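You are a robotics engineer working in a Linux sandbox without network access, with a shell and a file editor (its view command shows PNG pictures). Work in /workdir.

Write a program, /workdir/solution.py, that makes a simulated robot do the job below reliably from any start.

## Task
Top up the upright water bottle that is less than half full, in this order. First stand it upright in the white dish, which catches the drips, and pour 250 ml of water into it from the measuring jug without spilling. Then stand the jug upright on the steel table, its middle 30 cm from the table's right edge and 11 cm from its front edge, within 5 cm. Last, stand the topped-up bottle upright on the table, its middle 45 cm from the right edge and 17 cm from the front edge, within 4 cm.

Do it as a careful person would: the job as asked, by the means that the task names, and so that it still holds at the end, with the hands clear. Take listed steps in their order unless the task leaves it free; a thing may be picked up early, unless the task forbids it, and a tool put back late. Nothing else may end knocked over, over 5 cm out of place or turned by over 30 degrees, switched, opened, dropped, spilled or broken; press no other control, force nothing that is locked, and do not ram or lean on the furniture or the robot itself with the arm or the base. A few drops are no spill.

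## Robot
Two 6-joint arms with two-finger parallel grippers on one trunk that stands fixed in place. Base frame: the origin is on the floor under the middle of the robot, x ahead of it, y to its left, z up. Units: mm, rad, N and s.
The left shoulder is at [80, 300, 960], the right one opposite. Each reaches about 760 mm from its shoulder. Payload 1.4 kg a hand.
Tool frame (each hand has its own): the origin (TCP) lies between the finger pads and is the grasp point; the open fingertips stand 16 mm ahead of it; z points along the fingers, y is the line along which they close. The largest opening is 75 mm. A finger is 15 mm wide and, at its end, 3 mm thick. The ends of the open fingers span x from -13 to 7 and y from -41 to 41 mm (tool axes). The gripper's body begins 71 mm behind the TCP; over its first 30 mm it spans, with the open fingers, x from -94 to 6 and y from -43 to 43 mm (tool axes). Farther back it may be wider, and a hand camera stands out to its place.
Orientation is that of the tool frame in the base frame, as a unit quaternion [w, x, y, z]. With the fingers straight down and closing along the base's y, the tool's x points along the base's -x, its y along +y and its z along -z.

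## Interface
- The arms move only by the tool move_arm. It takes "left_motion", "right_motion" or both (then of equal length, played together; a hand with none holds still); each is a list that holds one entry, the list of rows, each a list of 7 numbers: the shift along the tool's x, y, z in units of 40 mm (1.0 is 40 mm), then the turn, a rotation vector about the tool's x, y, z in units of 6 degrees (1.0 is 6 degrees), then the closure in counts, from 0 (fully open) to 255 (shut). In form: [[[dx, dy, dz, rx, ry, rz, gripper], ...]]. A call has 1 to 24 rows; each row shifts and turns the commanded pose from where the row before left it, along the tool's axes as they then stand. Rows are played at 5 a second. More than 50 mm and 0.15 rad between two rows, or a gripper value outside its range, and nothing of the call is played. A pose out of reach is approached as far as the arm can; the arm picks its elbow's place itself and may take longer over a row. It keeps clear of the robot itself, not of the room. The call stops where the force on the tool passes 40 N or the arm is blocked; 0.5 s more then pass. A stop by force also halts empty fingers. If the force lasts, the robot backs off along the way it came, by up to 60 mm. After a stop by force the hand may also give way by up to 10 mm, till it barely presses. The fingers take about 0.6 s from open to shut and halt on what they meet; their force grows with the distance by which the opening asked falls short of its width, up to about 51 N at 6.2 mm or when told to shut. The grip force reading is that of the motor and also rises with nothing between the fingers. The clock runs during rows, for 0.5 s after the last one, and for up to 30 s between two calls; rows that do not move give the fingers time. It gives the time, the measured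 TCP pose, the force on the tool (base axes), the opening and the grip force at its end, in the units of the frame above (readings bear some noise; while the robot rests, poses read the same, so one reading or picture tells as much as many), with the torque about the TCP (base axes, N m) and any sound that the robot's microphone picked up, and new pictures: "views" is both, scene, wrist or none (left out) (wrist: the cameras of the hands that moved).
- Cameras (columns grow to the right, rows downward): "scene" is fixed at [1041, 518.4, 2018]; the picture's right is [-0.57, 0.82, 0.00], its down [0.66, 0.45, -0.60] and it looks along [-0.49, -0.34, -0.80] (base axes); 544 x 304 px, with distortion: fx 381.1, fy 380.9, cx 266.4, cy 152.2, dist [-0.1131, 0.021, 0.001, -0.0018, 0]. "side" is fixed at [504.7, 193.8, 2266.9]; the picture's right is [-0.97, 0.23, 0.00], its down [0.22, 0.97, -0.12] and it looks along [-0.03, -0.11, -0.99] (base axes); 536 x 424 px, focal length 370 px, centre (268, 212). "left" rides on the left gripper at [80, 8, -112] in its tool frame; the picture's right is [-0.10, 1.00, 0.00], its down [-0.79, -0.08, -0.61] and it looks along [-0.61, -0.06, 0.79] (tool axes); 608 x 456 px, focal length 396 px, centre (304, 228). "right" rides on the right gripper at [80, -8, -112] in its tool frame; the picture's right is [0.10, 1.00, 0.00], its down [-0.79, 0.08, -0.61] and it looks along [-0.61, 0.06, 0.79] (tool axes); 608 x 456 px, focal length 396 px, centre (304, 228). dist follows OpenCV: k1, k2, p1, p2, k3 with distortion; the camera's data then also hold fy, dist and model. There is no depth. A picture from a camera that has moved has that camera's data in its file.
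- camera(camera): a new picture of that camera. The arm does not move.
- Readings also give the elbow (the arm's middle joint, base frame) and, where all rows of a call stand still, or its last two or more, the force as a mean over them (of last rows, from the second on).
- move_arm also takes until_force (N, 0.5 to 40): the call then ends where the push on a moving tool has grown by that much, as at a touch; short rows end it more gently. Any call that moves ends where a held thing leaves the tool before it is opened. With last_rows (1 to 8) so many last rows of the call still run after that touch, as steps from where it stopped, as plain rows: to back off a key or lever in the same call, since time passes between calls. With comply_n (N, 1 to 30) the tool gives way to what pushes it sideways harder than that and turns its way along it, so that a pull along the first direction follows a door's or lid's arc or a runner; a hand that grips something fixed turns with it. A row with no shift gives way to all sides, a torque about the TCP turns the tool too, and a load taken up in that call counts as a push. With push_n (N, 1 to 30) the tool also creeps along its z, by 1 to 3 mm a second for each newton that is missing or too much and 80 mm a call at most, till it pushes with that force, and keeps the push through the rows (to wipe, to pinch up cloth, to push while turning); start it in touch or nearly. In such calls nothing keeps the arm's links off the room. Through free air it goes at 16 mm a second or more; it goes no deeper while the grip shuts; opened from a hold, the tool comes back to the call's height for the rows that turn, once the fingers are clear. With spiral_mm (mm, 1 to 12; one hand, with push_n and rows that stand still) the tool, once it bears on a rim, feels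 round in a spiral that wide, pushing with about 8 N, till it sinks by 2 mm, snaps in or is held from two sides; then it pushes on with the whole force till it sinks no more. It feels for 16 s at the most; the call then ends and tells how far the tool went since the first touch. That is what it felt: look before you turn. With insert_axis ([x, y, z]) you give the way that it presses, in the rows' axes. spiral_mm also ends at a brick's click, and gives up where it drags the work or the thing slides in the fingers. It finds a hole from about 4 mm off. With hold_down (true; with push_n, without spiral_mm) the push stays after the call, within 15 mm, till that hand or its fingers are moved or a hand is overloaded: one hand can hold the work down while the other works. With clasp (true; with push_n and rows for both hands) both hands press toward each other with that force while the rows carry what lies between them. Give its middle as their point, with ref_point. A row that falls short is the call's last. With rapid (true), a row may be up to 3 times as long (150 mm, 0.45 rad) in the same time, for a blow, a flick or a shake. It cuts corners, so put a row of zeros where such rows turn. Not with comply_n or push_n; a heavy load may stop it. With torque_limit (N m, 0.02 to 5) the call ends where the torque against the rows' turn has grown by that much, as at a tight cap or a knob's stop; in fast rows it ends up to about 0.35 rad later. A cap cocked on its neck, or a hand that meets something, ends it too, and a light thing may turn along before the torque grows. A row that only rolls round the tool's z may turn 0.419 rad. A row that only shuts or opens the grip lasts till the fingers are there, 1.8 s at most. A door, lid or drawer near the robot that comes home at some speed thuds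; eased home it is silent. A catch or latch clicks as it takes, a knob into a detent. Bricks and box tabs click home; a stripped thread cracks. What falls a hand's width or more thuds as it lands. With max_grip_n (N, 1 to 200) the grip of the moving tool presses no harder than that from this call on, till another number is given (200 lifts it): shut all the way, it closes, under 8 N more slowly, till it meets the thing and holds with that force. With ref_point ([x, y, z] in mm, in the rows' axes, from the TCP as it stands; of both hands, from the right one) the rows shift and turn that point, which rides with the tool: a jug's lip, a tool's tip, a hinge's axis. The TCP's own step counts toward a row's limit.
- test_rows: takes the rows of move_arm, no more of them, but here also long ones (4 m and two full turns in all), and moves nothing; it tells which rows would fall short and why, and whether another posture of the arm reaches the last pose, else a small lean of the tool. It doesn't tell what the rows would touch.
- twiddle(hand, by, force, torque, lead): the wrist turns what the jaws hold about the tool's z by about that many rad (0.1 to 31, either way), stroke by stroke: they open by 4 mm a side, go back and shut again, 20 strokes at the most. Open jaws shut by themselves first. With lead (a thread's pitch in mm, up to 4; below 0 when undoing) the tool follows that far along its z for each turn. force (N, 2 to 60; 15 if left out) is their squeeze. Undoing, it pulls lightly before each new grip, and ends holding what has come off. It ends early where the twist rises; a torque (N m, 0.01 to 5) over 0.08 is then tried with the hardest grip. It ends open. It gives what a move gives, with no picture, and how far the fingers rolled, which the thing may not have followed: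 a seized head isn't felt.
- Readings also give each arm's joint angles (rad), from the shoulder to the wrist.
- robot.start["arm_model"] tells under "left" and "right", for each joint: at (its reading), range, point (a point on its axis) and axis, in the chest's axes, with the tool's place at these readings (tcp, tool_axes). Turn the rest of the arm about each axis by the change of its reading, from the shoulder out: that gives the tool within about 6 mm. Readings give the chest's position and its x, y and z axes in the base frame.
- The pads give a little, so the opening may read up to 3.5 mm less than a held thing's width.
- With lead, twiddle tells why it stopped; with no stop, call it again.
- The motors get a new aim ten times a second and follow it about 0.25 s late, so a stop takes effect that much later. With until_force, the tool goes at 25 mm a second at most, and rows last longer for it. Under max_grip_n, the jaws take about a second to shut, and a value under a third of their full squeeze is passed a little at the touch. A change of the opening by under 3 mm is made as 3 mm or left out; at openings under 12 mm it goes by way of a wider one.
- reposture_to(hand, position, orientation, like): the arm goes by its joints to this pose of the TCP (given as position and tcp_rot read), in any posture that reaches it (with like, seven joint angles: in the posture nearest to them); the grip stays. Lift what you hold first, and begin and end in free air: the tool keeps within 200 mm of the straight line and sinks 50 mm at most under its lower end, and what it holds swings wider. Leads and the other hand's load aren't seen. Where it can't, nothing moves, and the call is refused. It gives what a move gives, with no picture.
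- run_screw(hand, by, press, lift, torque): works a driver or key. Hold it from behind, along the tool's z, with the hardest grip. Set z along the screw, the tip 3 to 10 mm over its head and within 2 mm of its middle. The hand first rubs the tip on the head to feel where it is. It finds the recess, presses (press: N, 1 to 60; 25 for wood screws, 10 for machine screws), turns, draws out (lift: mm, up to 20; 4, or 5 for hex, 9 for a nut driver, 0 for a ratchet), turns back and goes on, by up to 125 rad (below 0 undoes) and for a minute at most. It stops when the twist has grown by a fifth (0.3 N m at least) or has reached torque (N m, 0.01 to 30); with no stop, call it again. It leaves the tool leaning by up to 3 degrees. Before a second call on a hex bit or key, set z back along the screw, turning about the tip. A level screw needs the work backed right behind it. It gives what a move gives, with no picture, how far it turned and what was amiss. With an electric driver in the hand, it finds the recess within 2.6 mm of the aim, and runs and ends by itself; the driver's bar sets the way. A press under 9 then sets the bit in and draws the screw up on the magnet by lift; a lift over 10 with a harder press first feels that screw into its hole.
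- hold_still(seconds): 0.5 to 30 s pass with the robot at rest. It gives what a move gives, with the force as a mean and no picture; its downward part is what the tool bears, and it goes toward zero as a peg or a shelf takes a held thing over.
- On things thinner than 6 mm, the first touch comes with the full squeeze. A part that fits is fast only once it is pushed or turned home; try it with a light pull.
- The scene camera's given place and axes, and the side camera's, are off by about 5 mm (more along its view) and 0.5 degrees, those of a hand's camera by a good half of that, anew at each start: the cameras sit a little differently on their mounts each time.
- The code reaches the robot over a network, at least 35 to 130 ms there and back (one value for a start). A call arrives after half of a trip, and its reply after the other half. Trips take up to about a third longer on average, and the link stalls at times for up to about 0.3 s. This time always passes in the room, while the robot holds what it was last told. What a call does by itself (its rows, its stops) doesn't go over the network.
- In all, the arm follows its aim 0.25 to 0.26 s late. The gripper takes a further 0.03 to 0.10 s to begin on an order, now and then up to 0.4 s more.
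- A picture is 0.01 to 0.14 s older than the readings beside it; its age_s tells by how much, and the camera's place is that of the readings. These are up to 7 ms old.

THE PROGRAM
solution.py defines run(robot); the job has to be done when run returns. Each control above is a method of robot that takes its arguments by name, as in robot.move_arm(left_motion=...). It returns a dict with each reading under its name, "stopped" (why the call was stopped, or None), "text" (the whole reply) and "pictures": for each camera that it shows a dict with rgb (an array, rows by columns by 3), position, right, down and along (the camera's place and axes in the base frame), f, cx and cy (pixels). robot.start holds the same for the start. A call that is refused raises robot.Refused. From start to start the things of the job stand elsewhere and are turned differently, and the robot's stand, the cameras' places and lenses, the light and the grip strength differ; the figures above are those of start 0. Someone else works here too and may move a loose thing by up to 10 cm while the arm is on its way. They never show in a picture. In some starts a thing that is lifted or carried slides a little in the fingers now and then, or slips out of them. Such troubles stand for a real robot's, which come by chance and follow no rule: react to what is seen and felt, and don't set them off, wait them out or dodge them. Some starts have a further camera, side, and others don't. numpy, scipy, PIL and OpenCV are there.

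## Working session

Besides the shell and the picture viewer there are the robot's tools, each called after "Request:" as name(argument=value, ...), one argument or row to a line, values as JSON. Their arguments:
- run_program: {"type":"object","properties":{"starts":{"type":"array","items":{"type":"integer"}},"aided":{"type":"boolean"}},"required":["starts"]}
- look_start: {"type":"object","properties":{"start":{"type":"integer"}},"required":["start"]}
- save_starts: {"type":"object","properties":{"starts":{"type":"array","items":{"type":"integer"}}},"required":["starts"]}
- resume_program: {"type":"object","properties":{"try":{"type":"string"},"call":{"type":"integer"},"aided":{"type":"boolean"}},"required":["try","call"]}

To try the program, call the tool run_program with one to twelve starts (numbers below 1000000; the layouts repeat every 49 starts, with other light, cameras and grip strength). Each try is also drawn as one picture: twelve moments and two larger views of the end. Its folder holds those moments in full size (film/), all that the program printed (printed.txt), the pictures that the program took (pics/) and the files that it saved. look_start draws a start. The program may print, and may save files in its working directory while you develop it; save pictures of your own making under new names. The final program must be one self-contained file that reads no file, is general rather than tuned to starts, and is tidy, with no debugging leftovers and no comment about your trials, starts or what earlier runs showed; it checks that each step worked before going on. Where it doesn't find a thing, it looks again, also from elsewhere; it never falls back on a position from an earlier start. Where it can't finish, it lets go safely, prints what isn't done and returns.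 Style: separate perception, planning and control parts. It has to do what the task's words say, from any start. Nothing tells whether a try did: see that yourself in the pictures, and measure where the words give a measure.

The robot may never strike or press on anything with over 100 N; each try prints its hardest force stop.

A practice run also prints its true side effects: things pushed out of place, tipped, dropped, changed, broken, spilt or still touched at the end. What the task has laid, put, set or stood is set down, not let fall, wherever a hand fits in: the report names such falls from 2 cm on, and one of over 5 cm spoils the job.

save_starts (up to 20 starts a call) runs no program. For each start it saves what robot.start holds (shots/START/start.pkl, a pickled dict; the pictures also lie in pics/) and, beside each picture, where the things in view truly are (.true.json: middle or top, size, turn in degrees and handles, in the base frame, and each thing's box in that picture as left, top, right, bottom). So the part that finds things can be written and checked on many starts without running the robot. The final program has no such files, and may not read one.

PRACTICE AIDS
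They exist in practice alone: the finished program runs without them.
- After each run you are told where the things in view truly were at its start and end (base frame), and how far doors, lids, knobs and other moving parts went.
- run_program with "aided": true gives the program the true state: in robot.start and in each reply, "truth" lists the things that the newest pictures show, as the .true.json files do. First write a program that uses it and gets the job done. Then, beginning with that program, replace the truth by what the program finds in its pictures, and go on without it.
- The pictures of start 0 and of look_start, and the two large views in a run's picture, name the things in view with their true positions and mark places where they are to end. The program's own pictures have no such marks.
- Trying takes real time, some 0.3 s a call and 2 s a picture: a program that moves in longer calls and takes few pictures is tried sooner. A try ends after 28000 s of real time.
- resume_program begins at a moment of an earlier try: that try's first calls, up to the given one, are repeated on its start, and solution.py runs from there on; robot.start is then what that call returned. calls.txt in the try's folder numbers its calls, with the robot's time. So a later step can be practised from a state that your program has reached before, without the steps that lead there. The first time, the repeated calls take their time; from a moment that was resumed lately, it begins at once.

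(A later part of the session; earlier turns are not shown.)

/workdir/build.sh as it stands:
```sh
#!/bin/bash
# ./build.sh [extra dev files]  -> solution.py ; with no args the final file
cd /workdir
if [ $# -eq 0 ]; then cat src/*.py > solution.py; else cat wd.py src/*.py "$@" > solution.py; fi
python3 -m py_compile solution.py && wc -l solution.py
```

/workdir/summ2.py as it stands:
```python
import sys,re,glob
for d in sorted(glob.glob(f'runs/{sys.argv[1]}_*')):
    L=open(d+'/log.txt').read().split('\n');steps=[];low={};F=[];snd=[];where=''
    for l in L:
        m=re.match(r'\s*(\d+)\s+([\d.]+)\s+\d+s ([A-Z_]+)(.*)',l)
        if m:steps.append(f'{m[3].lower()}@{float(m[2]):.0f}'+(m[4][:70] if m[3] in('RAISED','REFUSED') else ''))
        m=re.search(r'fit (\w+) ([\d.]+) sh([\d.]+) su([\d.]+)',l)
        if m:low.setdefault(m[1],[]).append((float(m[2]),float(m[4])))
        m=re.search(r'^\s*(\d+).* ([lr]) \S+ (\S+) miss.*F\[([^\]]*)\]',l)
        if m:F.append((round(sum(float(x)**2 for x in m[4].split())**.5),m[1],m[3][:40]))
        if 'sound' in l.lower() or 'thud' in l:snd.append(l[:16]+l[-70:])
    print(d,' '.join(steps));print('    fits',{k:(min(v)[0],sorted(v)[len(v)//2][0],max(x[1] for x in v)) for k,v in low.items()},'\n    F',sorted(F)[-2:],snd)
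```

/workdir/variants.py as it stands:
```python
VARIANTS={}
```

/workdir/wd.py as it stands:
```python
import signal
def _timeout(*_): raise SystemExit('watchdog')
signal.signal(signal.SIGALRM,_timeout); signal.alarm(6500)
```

```bash
cd /workdir; export OMP_NUM_THREADS=1 OPENBLAS_NUM_THREADS=1; ./build.sh; (timeout 400 python3 mock2.py 32 29 > /tmp/m1.txt 2>&1 &) ; timeout 400 python3 mock2.py 5 18 nudge slide > /tmp/m2.txt 2>&1; sleep 20; tail -n 20 /tmp/m1.txt /tmp/m2.txt
```

```text
2285 solution.py
==> /tmp/m1.txt <==
Done: poured 258 ml.
32 OK   in 260 spill 0 jug 7/8 bottle 3 dish 28/-7 t 251 cpu 42 calls 248 pics 79 (50s)
     stream off=4.3@165
Done: poured 250 ml.
29 OK   in 255 spill 0 jug 6/9 bottle 1 dish 0/0 t 218 cpu 35 calls 225 pics 70 (41s)
     stream off=6.7@149

==> /tmp/m2.txt <==
   [slide bottle 49]
   [slide bottle 50]
   [slide jug 109]
   [slide jug 122]
   [slide jug 131]
   [slide jug 153]
   [slide jug 157]
   [slide jug 160]
   [slide jug 162]
   [slide jug 169]
   [slide jug 177]
   [slide jug 191]
   [slide jug 197]
   [slide jug 213]
   [slide jug 216]
   [slide bottle 247]
   [slide bottle 254]
Done: poured 244 ml.
18 OK   in 247 spill 0 jug 4/12 bottle 4 dish 0/0 t 268 cpu 46 calls 273 pics 86 (50s)
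     stream off=6.4@190
```

```bash
cd /workdir; ls runs | grep -E '^0(17|19|2)' | sed 's/_start/ /' | awk '{a[$1]=a[$1]" "$2"("$2%49")"} END{for(k in a)print k,a[k]}' | sort; cat /tmp/m2.txt | grep -v slide; ./build.sh devlog.py variants.py
```

```text
017  1(1) 14(14) 21(21) 23(23) 28(28) 35(35) 5(5) 6(6)
019  14(14) 21(21) 23(23) 28(28) 35(35) 5(5) 50(1) 6(6)
020  11(11) 19(19) 24(24) 25(25) 36(36) 38(38) 55(6) 9(9)
021  49(0) 51(2) 52(3) 53(4) 56(7) 57(8) 59(10) 61(12)
022  111(13) 113(15) 114(16) 115(17) 116(18) 118(20) 120(22) 124(26)
023  174(27) 176(29) 177(30) 178(31) 179(32) 180(33) 181(34) 184(37)
   [nudge jug 57]
Setback: the jug has been moved
Setback: the right hand can't get there
Done: poured 253 ml.
5 OK   in 254 spill 0 jug 7/21 bottle 35 dish 42/-3 t 283 cpu 53 calls 260 pics 86 (62s)
     HIT right-jug=8.0@197 stream off=4.6@218
   [nudge bottle 5]
Done: poured 244 ml.
18 OK   in 247 spill 0 jug 4/12 bottle 4 dish 0/0 t 268 cpu 46 calls 273 pics 86 (50s)
     stream off=6.4@190
2371 solution.py
```

Request:
run_program(
  starts=[228,225,214,201,224,231,210,219],
  aided=true,
)

```text
start 228: the program ran to its end; ended at 269 s after 249 calls; force stops 0; side effects: none; picture: runs/024_start228/film.png
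truly, at the start (base frame, mm): part-filled water bottle middle [662.0, 138.0, 1007.0], turned 159.0 degrees; dish top [588.0, -28.0, 894.0], turned 96.0 degrees; measuring jug middle [638.0, -217.0, 962.0], turned -155.0 degrees; filling table apron top [585.0, 120.0, 890.0], turned -90.0 degrees; white plastic dish middle [588.0, -28.0, 910.0], turned 96.0 degrees; pump switch middle [634.0, -519.0, 1179.0], turned to -0.0 degrees (shut 0.0, open 90.0); sediment filter bowl middle [664.0, -627.0, 756.0], turned -90.0 degrees
truly, at the end (base frame, mm): part-filled water bottle middle [650.0, -74.0, 1007.0], turned 132.0 degrees; dish top [561.0, 3.0, 894.0], turned 104.0 degrees; measuring jug middle [584.0, -234.0, 962.0], turned -81.0 degrees; filling table apron top [585.0, 120.0, 890.0], turned -90.0 degrees; white plastic dish middle [561.0, 3.0, 910.0], turned 104.0 degrees; pump switch middle [634.0, -519.0, 1179.0], turned to -0.0 degrees (shut 0.0, open 90.0); plastic bottle middle [845.0, 75.0, 963.0], turned -107.0 degrees; plastic bottle middle [896.0, 11.0, 922.0], turned -109.0 degrees; plastic bottle middle [906.0, -44.0, 957.0], turned 100.0 degrees; plastic bottle middle [926.0, -167.0, 900.0], turned -105.0 degrees; water bottle middle [913.0, -442.0, 957.0], turned -8.0 degrees; bottle cap middle [896.0, -314.0, 847.0], turned -90.0 degrees; bottle cap middle [895.0, -278.0, 847.0], turned -90.0 degrees; water bottle middle [916.0, -509.0, 1007.0], turned 145.0 degrees; plastic bottle middle [930.0, 215.0, 1032.0], turned -97.0 degrees
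truly, parts that move: pump switch turns from 0 (shut) to 90 (open) degrees: -0 at the start, -0 to -0 on the way, -0 at the end; right filling tap turns from 0 (shut) to 90 (open) degrees: 90 at the start, 90 to 90 on the way, 90 at the end
Done: poured 250 ml.
clock 269 real 2503

start 225: the program ran to its end; ended at 233 s after 221 calls; force stops 0; side effects: none; picture: runs/024_start225/film.png
truly, at the start (base frame, mm): part-filled water bottle middle [669.0, 160.0, 1007.0], turned 119.0 degrees; dish top [545.0, 60.0, 894.0], turned -90.0 degrees; measuring jug middle [597.0, -154.0, 962.0], turned -108.0 degrees; filling table apron top [585.0, 170.0, 890.0], turned -90.0 degrees; white plastic dish middle [545.0, 60.0, 910.0], turned -90.0 degrees; sediment filter bowl middle [664.0, -577.0, 756.0], turned -90.0 degrees; pump switch middle [634.0, -469.0, 1179.0], turned to -0.0 degrees (shut 0.0, open 90.0)
truly, at the end (base frame, mm): part-filled water bottle middle [651.0, -21.0, 1007.0], turned 98.0 degrees; dish top [545.0, 60.0, 894.0], turned -90.0 degrees; measuring jug middle [587.0, -185.0, 962.0], turned -77.0 degrees; filling table apron top [585.0, 170.0, 890.0], turned -90.0 degrees; white plastic dish middle [545.0, 60.0, 910.0], turned -90.0 degrees; pump switch middle [634.0, -469.0, 1179.0], turned to -0.0 degrees (shut 0.0, open 90.0); plastic bottle middle [845.0, 125.0, 963.0], turned -107.0 degrees; plastic bottle middle [896.0, 61.0, 922.0], turned -109.0 degrees; water bottle middle [913.0, -392.0, 957.0], turned -8.0 degrees; bottle cap middle [896.0, -264.0, 847.0], turned -90.0 degrees; bottle cap middle [895.0, -228.0, 847.0], turned -90.0 degrees; water bottle middle [916.0, -459.0, 1007.0],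 turned 145.0 degrees; bottle cap middle [896.0, -194.0, 847.0], turned -90.0 degrees; sediment filter bowl middle [664.0, -577.0, 756.0], turned -90.0 degrees; plastic bottle middle [926.0, -117.0, 900.0], turned -105.0 degrees
truly, parts that move: pump switch turns from 0 (shut) to 90 (open) degrees: -0 at the start, -0 to -0 on the way, -0 at the end; right filling tap turns from 0 (shut) to 90 (open) degrees: 90 at the start, 90 to 90 on the way, 90 at the end
Done: poured 252 ml.
clock 232 real 2346

start 214: the program ran to its end; ended at 369 s after 329 calls; force stops 0; side effects: spilled 33 ml or g; something was spilt; picture: runs/024_start214/film.png
truly, at the start (base frame, mm): part-filled water bottle middle [647.0, 129.0, 1007.0], turned -149.0 degrees; dish top [552.0, -2.0, 894.0], turned 82.0 degrees; measuring jug middle [583.0, -204.0, 962.0], turned 171.0 degrees; filling table apron top [585.0, 120.0, 890.0], turned -90.0 degrees; white plastic dish middle [552.0, -2.0, 910.0], turned 82.0 degrees; sediment filter bowl middle [664.0, -627.0, 756.0], turned -90.0 degrees
truly, at the end (base frame, mm): part-filled water bottle middle [651.0, -74.0, 1007.0], turned -178.0 degrees; dish top [552.0, -2.0, 894.0], turned 82.0 degrees; measuring jug middle [585.0, -235.0, 962.0], turned -82.0 degrees; filling table apron top [585.0, 120.0, 890.0], turned -90.0 degrees; white plastic dish middle [552.0, -2.0, 910.0], turned 82.0 degrees; plastic bottle middle [845.0, 76.0, 961.0], turned -107.0 degrees; plastic bottle middle [896.0, 10.0, 922.0], turned -109.0 degrees; plastic bottle middle [905.0, -44.0, 957.0], turned 99.0 degrees; plastic bottle middle [926.0, -168.0, 900.0], turned -105.0 degrees; water bottle middle [913.0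, -442.0, 957.0], turned -8.0 degrees; bottle cap middle [896.0, -314.0, 847.0], turned -90.0 degrees; plastic bottle middle [928.0, 213.0, 1031.0], turned -95.0 degrees; bottle cap middle [895.0, -278.0, 847.0], turned -90.0 degrees
truly, parts that move: pump switch turns from 0 (shut) to 90 (open) degrees: -0 at the start, -0 to -0 on the way, -0 at the end; right filling tap turns from 0 (shut) to 90 (open) degrees: 90 at the start, 90 to 90 on the way, 90 at the end
Setback: the jug's lip is not to be seen
Setback: the right arm stopped: stopped (right hand): the held thing left the tool; the commanded pose is now the measured one
Setback: the right arm stopped: stopped (right hand): the held thing left the tool; the commanded pose is now the measured one
Done: poured 252 ml.
clock 369 real 5877

start 201: the program ran to its end; ended at 310 s after 277 calls; force stops 0; side effects: none; picture: runs/024_start201/film.png
truly, at the start (base frame, mm): part-filled water bottle middle [595.0, 133.0, 1007.0], turned 118.0 degrees; dish top [586.0, -54.0, 894.0], turned 179.0 degrees; measuring jug middle [560.0, -245.0, 962.0], turned 50.0 degrees; filling table apron top [535.0, 120.0, 890.0], turned -90.0 degrees; white plastic dish middle [586.0, -54.0, 910.0], turned 179.0 degrees
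truly, at the end (base frame, mm): part-filled water bottle middle [524.0, -96.0, 1007.0], turned 97.0 degrees; dish top [594.0, -11.0, 894.0], turned 179.0 degrees; measuring jug middle [480.0, -236.0, 962.0], turned -64.0 degrees; filling table apron top [535.0, 120.0, 890.0], turned -90.0 degrees; white plastic dish middle [594.0, -11.0, 910.0], turned 179.0 degrees; pump switch middle [584.0, -519.0, 1179.0], turned to -0.0 degrees (shut 0.0, open 90.0); plastic bottle middle [795.0, 75.0, 963.0], turned -107.0 degrees; plastic bottle middle [846.0, 11.0, 922.0], turned -109.0 degrees; plastic bottle middle [856.0, -44.0, 957.0], turned 100.0 degrees; plastic bottle middle [880.0, 215.0, 1032.0], turned -97.0 degrees; plastic bottle middle [930.0, 102.0, 1040.0], turned 64.0 degrees; plastic bottle middle [876.0, -167.0, 900.0], turned -105.0 degrees; plastic bottle middle [948.0, 84.0, 977.0], turned -117.0 degrees; plastic bottle middle [961.0, 40.0, 929.0], turned 77.0 degrees; plastic bottle middle [899.0, 175.0, 983.0], turned 79.0 degrees; plastic bottle middle [921.0, 248.0, 986.0], turned 78.0 degrees
truly, parts that move: pump switch turns from 0 (shut) to 90 (open) degrees: -0 at the start, -0 to -0 on the way, -0 at the end; right filling tap turns from 0 (shut) to 90 (open) degrees: 90 at the start, 90 to 90 on the way, 90 at the end
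Done: poured 247 ml.
clock 310 real 2947

start 224: the program ran to its end; ended at 298 s after 263 calls; force stops 0; side effects: none; picture: runs/024_start224/film.png
truly, at the start (base frame, mm): part-filled water bottle middle [664.0, 81.0, 1007.0], turned -47.0 degrees; dish top [672.0, -63.0, 894.0], turned 159.0 degrees; measuring jug middle [596.0, -278.0, 962.0], turned 120.0 degrees; filling table apron top [635.0, 70.0, 890.0], turned -90.0 degrees; white plastic dish middle [672.0, -63.0, 910.0], turned 159.0 degrees
truly, at the end (base frame, mm): part-filled water bottle middle [712.0, -137.0, 1007.0], turned -77.0 degrees; dish top [634.0, -64.0, 894.0], turned 164.0 degrees; measuring jug middle [635.0, -283.0, 962.0], turned -88.0 degrees; filling table apron top [635.0, 70.0, 890.0], turned -90.0 degrees; white plastic dish middle [634.0, -64.0, 910.0], turned 164.0 degrees; plastic bottle middle [895.0, 25.0, 963.0], turned -107.0 degrees; plastic bottle middle [946.0, -39.0, 922.0], turned -109.0 degrees; plastic bottle middle [956.0, -94.0, 957.0], turned 100.0 degrees; plastic bottle middle [976.0, -217.0, 900.0], turned -105.0 degrees; plastic bottle middle [980.0, 165.0, 1032.0], turned -97.0 degrees; water bottle middle [963.0, -492.0, 957.0], turned -8.0 degrees; plastic bottle middle [1030.0, 52.0, 1040.0], turned 64.0 degrees; bottle cap middle [946.0, -364.0, 847.0], turned -90.0 degrees
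truly, parts that move: pump switch turns from 0 (shut) to 90 (open) degrees: -0 at the start, -0 to -0 on the way, -0 at the end; right filling tap turns from 0 (shut) to 90 (open) degrees: 90 at the start, 90 to 90 on the way, 90 at the end
Setback: the bottle has been moved
Done: poured 254 ml.
clock 298 real 2480

start 231: the program ran to its end; ended at 240 s after 225 calls; force stops 0; side effects: none; picture: runs/024_start231/film.png
truly, at the start (base frame, mm): part-filled water bottle middle [600.0, 132.0, 1007.0], turned 180.0 degrees; dish top [524.0, -2.0, 894.0], turned 81.0 degrees; measuring jug middle [620.0, -182.0, 962.0], turned -103.0 degrees; filling table apron top [585.0, 120.0, 890.0], turned -90.0 degrees; white plastic dish middle [524.0, -2.0, 910.0], turned 81.0 degrees; pump switch middle [634.0, -519.0, 1179.0], turned to -0.0 degrees (shut 0.0, open 90.0); sediment filter bowl middle [664.0, -627.0, 756.0], turned -90.0 degrees
truly, at the end (base frame, mm): part-filled water bottle middle [649.0, -73.0, 1007.0], turned 153.0 degrees; dish top [524.0, -2.0, 894.0], turned 81.0 degrees; measuring jug middle [585.0, -236.0, 962.0], turned -81.0 degrees; filling table apron top [585.0, 120.0, 890.0], turned -90.0 degrees; white plastic dish middle [524.0, -2.0, 910.0], turned 81.0 degrees; pump switch middle [634.0, -519.0, 1179.0], turned to -0.0 degrees (shut 0.0, open 90.0); plastic bottle middle [845.0, 75.0, 963.0], turned -107.0 degrees; plastic bottle middle [896.0, 11.0, 922.0], turned -109.0 degrees
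truly, parts that move: pump switch turns from 0 (shut) to 90 (open) degrees: -0 at the start, -0 to -0 on the way, -0 at the end; right filling tap turns from 0 (shut) to 90 (open) degrees: 90 at the start, 90 to 90 on the way, 90 at the end
Done: poured 243 ml.
clock 240 real 2352

start 210: the program ran to its end; ended at 262 s after 234 calls; force stops 0; side effects: none; picture: runs/024_start210/film.png
truly, at the start (base frame, mm): part-filled water bottle middle [584.0, 134.0, 1007.0], turned 167.0 degrees; dish top [559.0, -16.0, 894.0], turned -151.0 degrees; measuring jug middle [636.0, -260.0, 962.0], turned -56.0 degrees; filling table apron top [585.0, 120.0, 890.0], turned -90.0 degrees; white plastic dish middle [559.0, -16.0, 910.0], turned -151.0 degrees; pump switch middle [634.0, -519.0, 1179.0], turned to -0.0 degrees (shut 0.0, open 90.0); sediment filter bowl middle [664.0, -627.0, 756.0], turned -90.0 degrees
truly, at the end (base frame, mm): part-filled water bottle middle [650.0, -75.0, 1007.0], turned 143.0 degrees; dish top [559.0, -16.0, 894.0], turned -151.0 degrees; measuring jug middle [584.0, -231.0, 962.0], turned -80.0 degrees; filling table apron top [585.0, 120.0, 890.0], turned -90.0 degrees; white plastic dish middle [559.0, -16.0, 910.0], turned -151.0 degrees; pump switch middle [634.0, -519.0, 1179.0], turned to -0.0 degrees (shut 0.0, open 90.0); plastic bottle middle [845.0, 75.0, 963.0], turned -107.0 degrees; plastic bottle middle [896.0, 11.0, 922.0], turned -109.0 degrees; plastic bottle middle [906.0, -44.0, 957.0], turned 100.0 degrees; plastic bottle middle [930.0, 215.0, 1032.0], turned -97.0 degrees; plastic bottle middle [926.0, -167.0, 900.0], turned -105.0 degrees; plastic bottle middle [980.0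, 102.0, 1040.0], turned 64.0 degrees; bottle cap middle [896.0, -314.0, 847.0], turned -90.0 degrees
truly, parts that move: pump switch turns from 0 (shut) to 90 (open) degrees: -0 at the start, -0 to -0 on the way, -0 at the end; right filling tap turns from 0 (shut) to 90 (open) degrees: 90 at the start, 90 to 90 on the way, 90 at the end
Done: poured 252 ml.
clock 261 real 2443

start 219: the program ran to its end; ended at 268 s after 251 calls; force stops 0; side effects: none; picture: runs/024_start219/film.png
truly, at the start (base frame, mm): part-filled water bottle middle [677.0, 189.0, 1007.0], turned -60.0 degrees; dish top [534.0, 140.0, 894.0], turned -56.0 degrees; measuring jug middle [567.0, -149.0, 962.0], turned -81.0 degrees; filling table apron top [585.0, 170.0, 890.0], turned -90.0 degrees; white plastic dish middle [534.0, 140.0, 910.0], turned -56.0 degrees; sediment filter bowl middle [664.0, -577.0, 756.0], turned -90.0 degrees
truly, at the end (base frame, mm): part-filled water bottle middle [651.0, -23.0, 1007.0], turned -101.0 degrees; dish top [538.0, 112.0, 894.0], turned -55.0 degrees; measuring jug middle [586.0, -180.0, 962.0], turned -76.0 degrees; filling table apron top [585.0, 170.0, 890.0], turned -90.0 degrees; white plastic dish middle [538.0, 112.0, 910.0], turned -55.0 degrees; plastic bottle middle [845.0, 125.0, 963.0], turned -107.0 degrees; plastic bottle middle [896.0, 61.0, 922.0], turned -109.0 degrees; plastic bottle middle [930.0, 265.0, 1032.0], turned -97.0 degrees; plastic bottle middle [906.0, 6.0, 957.0], turned 100.0 degrees; plastic bottle middle [980.0, 152.0, 1040.0], turned 64.0 degrees; water bottle middle [913.0, -392.0, 957.0], turned -8.0 degrees; bottle cap middle [896.0, -264.0, 847.0], turned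 -90.0 degrees; bottle cap middle [895.0, -228.0, 847.0], turned -90.0 degrees; plastic bottle middle [998.0, 134.0, 977.0], turned -117.0 degrees; water bottle middle [916.0, -459.0, 1007.0], turned 145.0 degrees; plastic bottle middle [971.0, 298.0, 986.0], turned 78.0 degrees
truly, parts that move: pump switch turns from 0 (shut) to 90 (open) degrees: -0 at the start, -0 to -0 on the way, -0 at the end; right filling tap turns from 0 (shut) to 90 (open) degrees: 90 at the start, 90 to 90 on the way, 90 at the end
Done: poured 251 ml.
clock 268 real 2484
```

```bash
cd /workdir; grep -nE '^ *[0-9]+ +[0-9.]+ +[0-9]+s [A-Z_]+' runs/024_start214/log.txt | cut -c1-220; python3 summ2.py 024 | tail -12
```

```text
3:  2    3.8     6s FIND_TABLE
7:  4    9.1    20s FIND_THINGS
28: 12   28.3    69s STAND_BOTTLE_IN_DISH
63: 36   69.1   189s TURN_JUG
87: 52   97.3   343s TAKE_JUG
116: 73  119.2   489s POUR
159:108  155.6  1133s RAISED Setback("the jug's lip is not to be seen") _approach<run<pour<g
160:108  155.6  1133s FREE_HANDS
174:121  169.4  1473s FIND_THINGS
184:125  178.5  1569s TAKE_JUG
211:144  200.1  1807s POUR
245:169  224.7  2050s _STREAM
425:240  261.7  4110s _PAUSE
443:251  269.9  4496s STAND_JUG
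476:276  294.1  4877s STAND_BOTTLE_ON_TABLE
495:290  320.0  5287s RAISED Setback('the right arm stopped: stopped (right hand): the held thing left the tool; the commanded pose is now the measured one') _done<_reposture<follow<move<lead<lift<take_bottle<stand_bottl
496:290  320.0  5287s FREE_HANDS
501:294  324.9  5333s FIND_THINGS
506:295  324.9  5355s STAND_BOTTLE_ON_TABLE
547:325  359.9  5791s FREE_HANDS
548:325  359.9  5791s EXTRA
556:329  369.1  5877s END
runs/024_start224 find_table@4 find_things@8 move_dish@31 stand_bottle_in_dish@56 raised@66 Setback('the bottle has been moved') _sight<take<take_bottle<stand_bo free_hands@66 find_things@70 stand_bottle_in_dish@80 turn_jug@111 take_jug@141 pour@158 _stream@185 _pause@219 stand_jug@226 stand_bottle_on_table@246 free_hands@288 extra@288 end@298
    fits {'table': (0.27, 0.33, 3.6), 'jug': (0.18, 0.3, 2.8), 'dish': (0.4, 0.49, 2.1), 'bottle': (0.25, 0.35, 1.9)} 
    F [(22, '116', 'move<lead<carry<_approach'), (23, '249', 'move<lead<carry<hover')] []
runs/024_start225 find_table@4 find_things@9 stand_bottle_in_dish@31 take_jug@62 pour@87 _stream@115 _pause@152 stand_jug@159 stand_bottle_on_table@182 free_hands@222 extra@222 end@232
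    fits {'table': (0.27, 0.5, 1.8), 'jug': (0.23, 0.39, 3.3), 'dish': (0.43, 0.57, 1.4), 'bottle': (0.23, 0.39, 1.7)} 
    F [(20, '208', 'move<lead<carry<hover'), (20, '70', 'move<lead<carry<_approach')] []
runs/024_start228 find_table@4 find_things@9 move_dish@30 stand_bottle_in_dish@55 turn_jug@89 take_jug@116 pour@136 _stream@158 _pause@191 stand_jug@198 stand_bottle_on_table@220 free_hands@259 extra@259 end@269
    fits {'table': (0.27, 0.54, 3.1), 'jug': (0.19, 0.41, 3.5), 'dish': (0.34, 0.56, 2.0), 'bottle': (0.29, 0.4, 2.0)} 
    F [(20, '232', 'move<lead<carry<hover'), (22, '234', 'move<lead<carry<hover')] []
runs/024_start231 find_table@4 find_things@9 stand_bottle_in_dish@30 take_jug@61 pour@84 _stream@115 _pause@151 stand_jug@158 stand_bottle_on_table@181 free_hands@229 extra@229 end@240
    fits {'table': (0.26, 0.57, 1.6), 'jug': (0.29, 0.36, 1.6), 'dish': (0.45, 0.54, 1.4), 'bottle': (0.23, 0.32, 1.8)} 
    F [(14, '68', 'settle<carry<_approach<run'), (16, '64', 'move<lead<carry<_approach')] []
```

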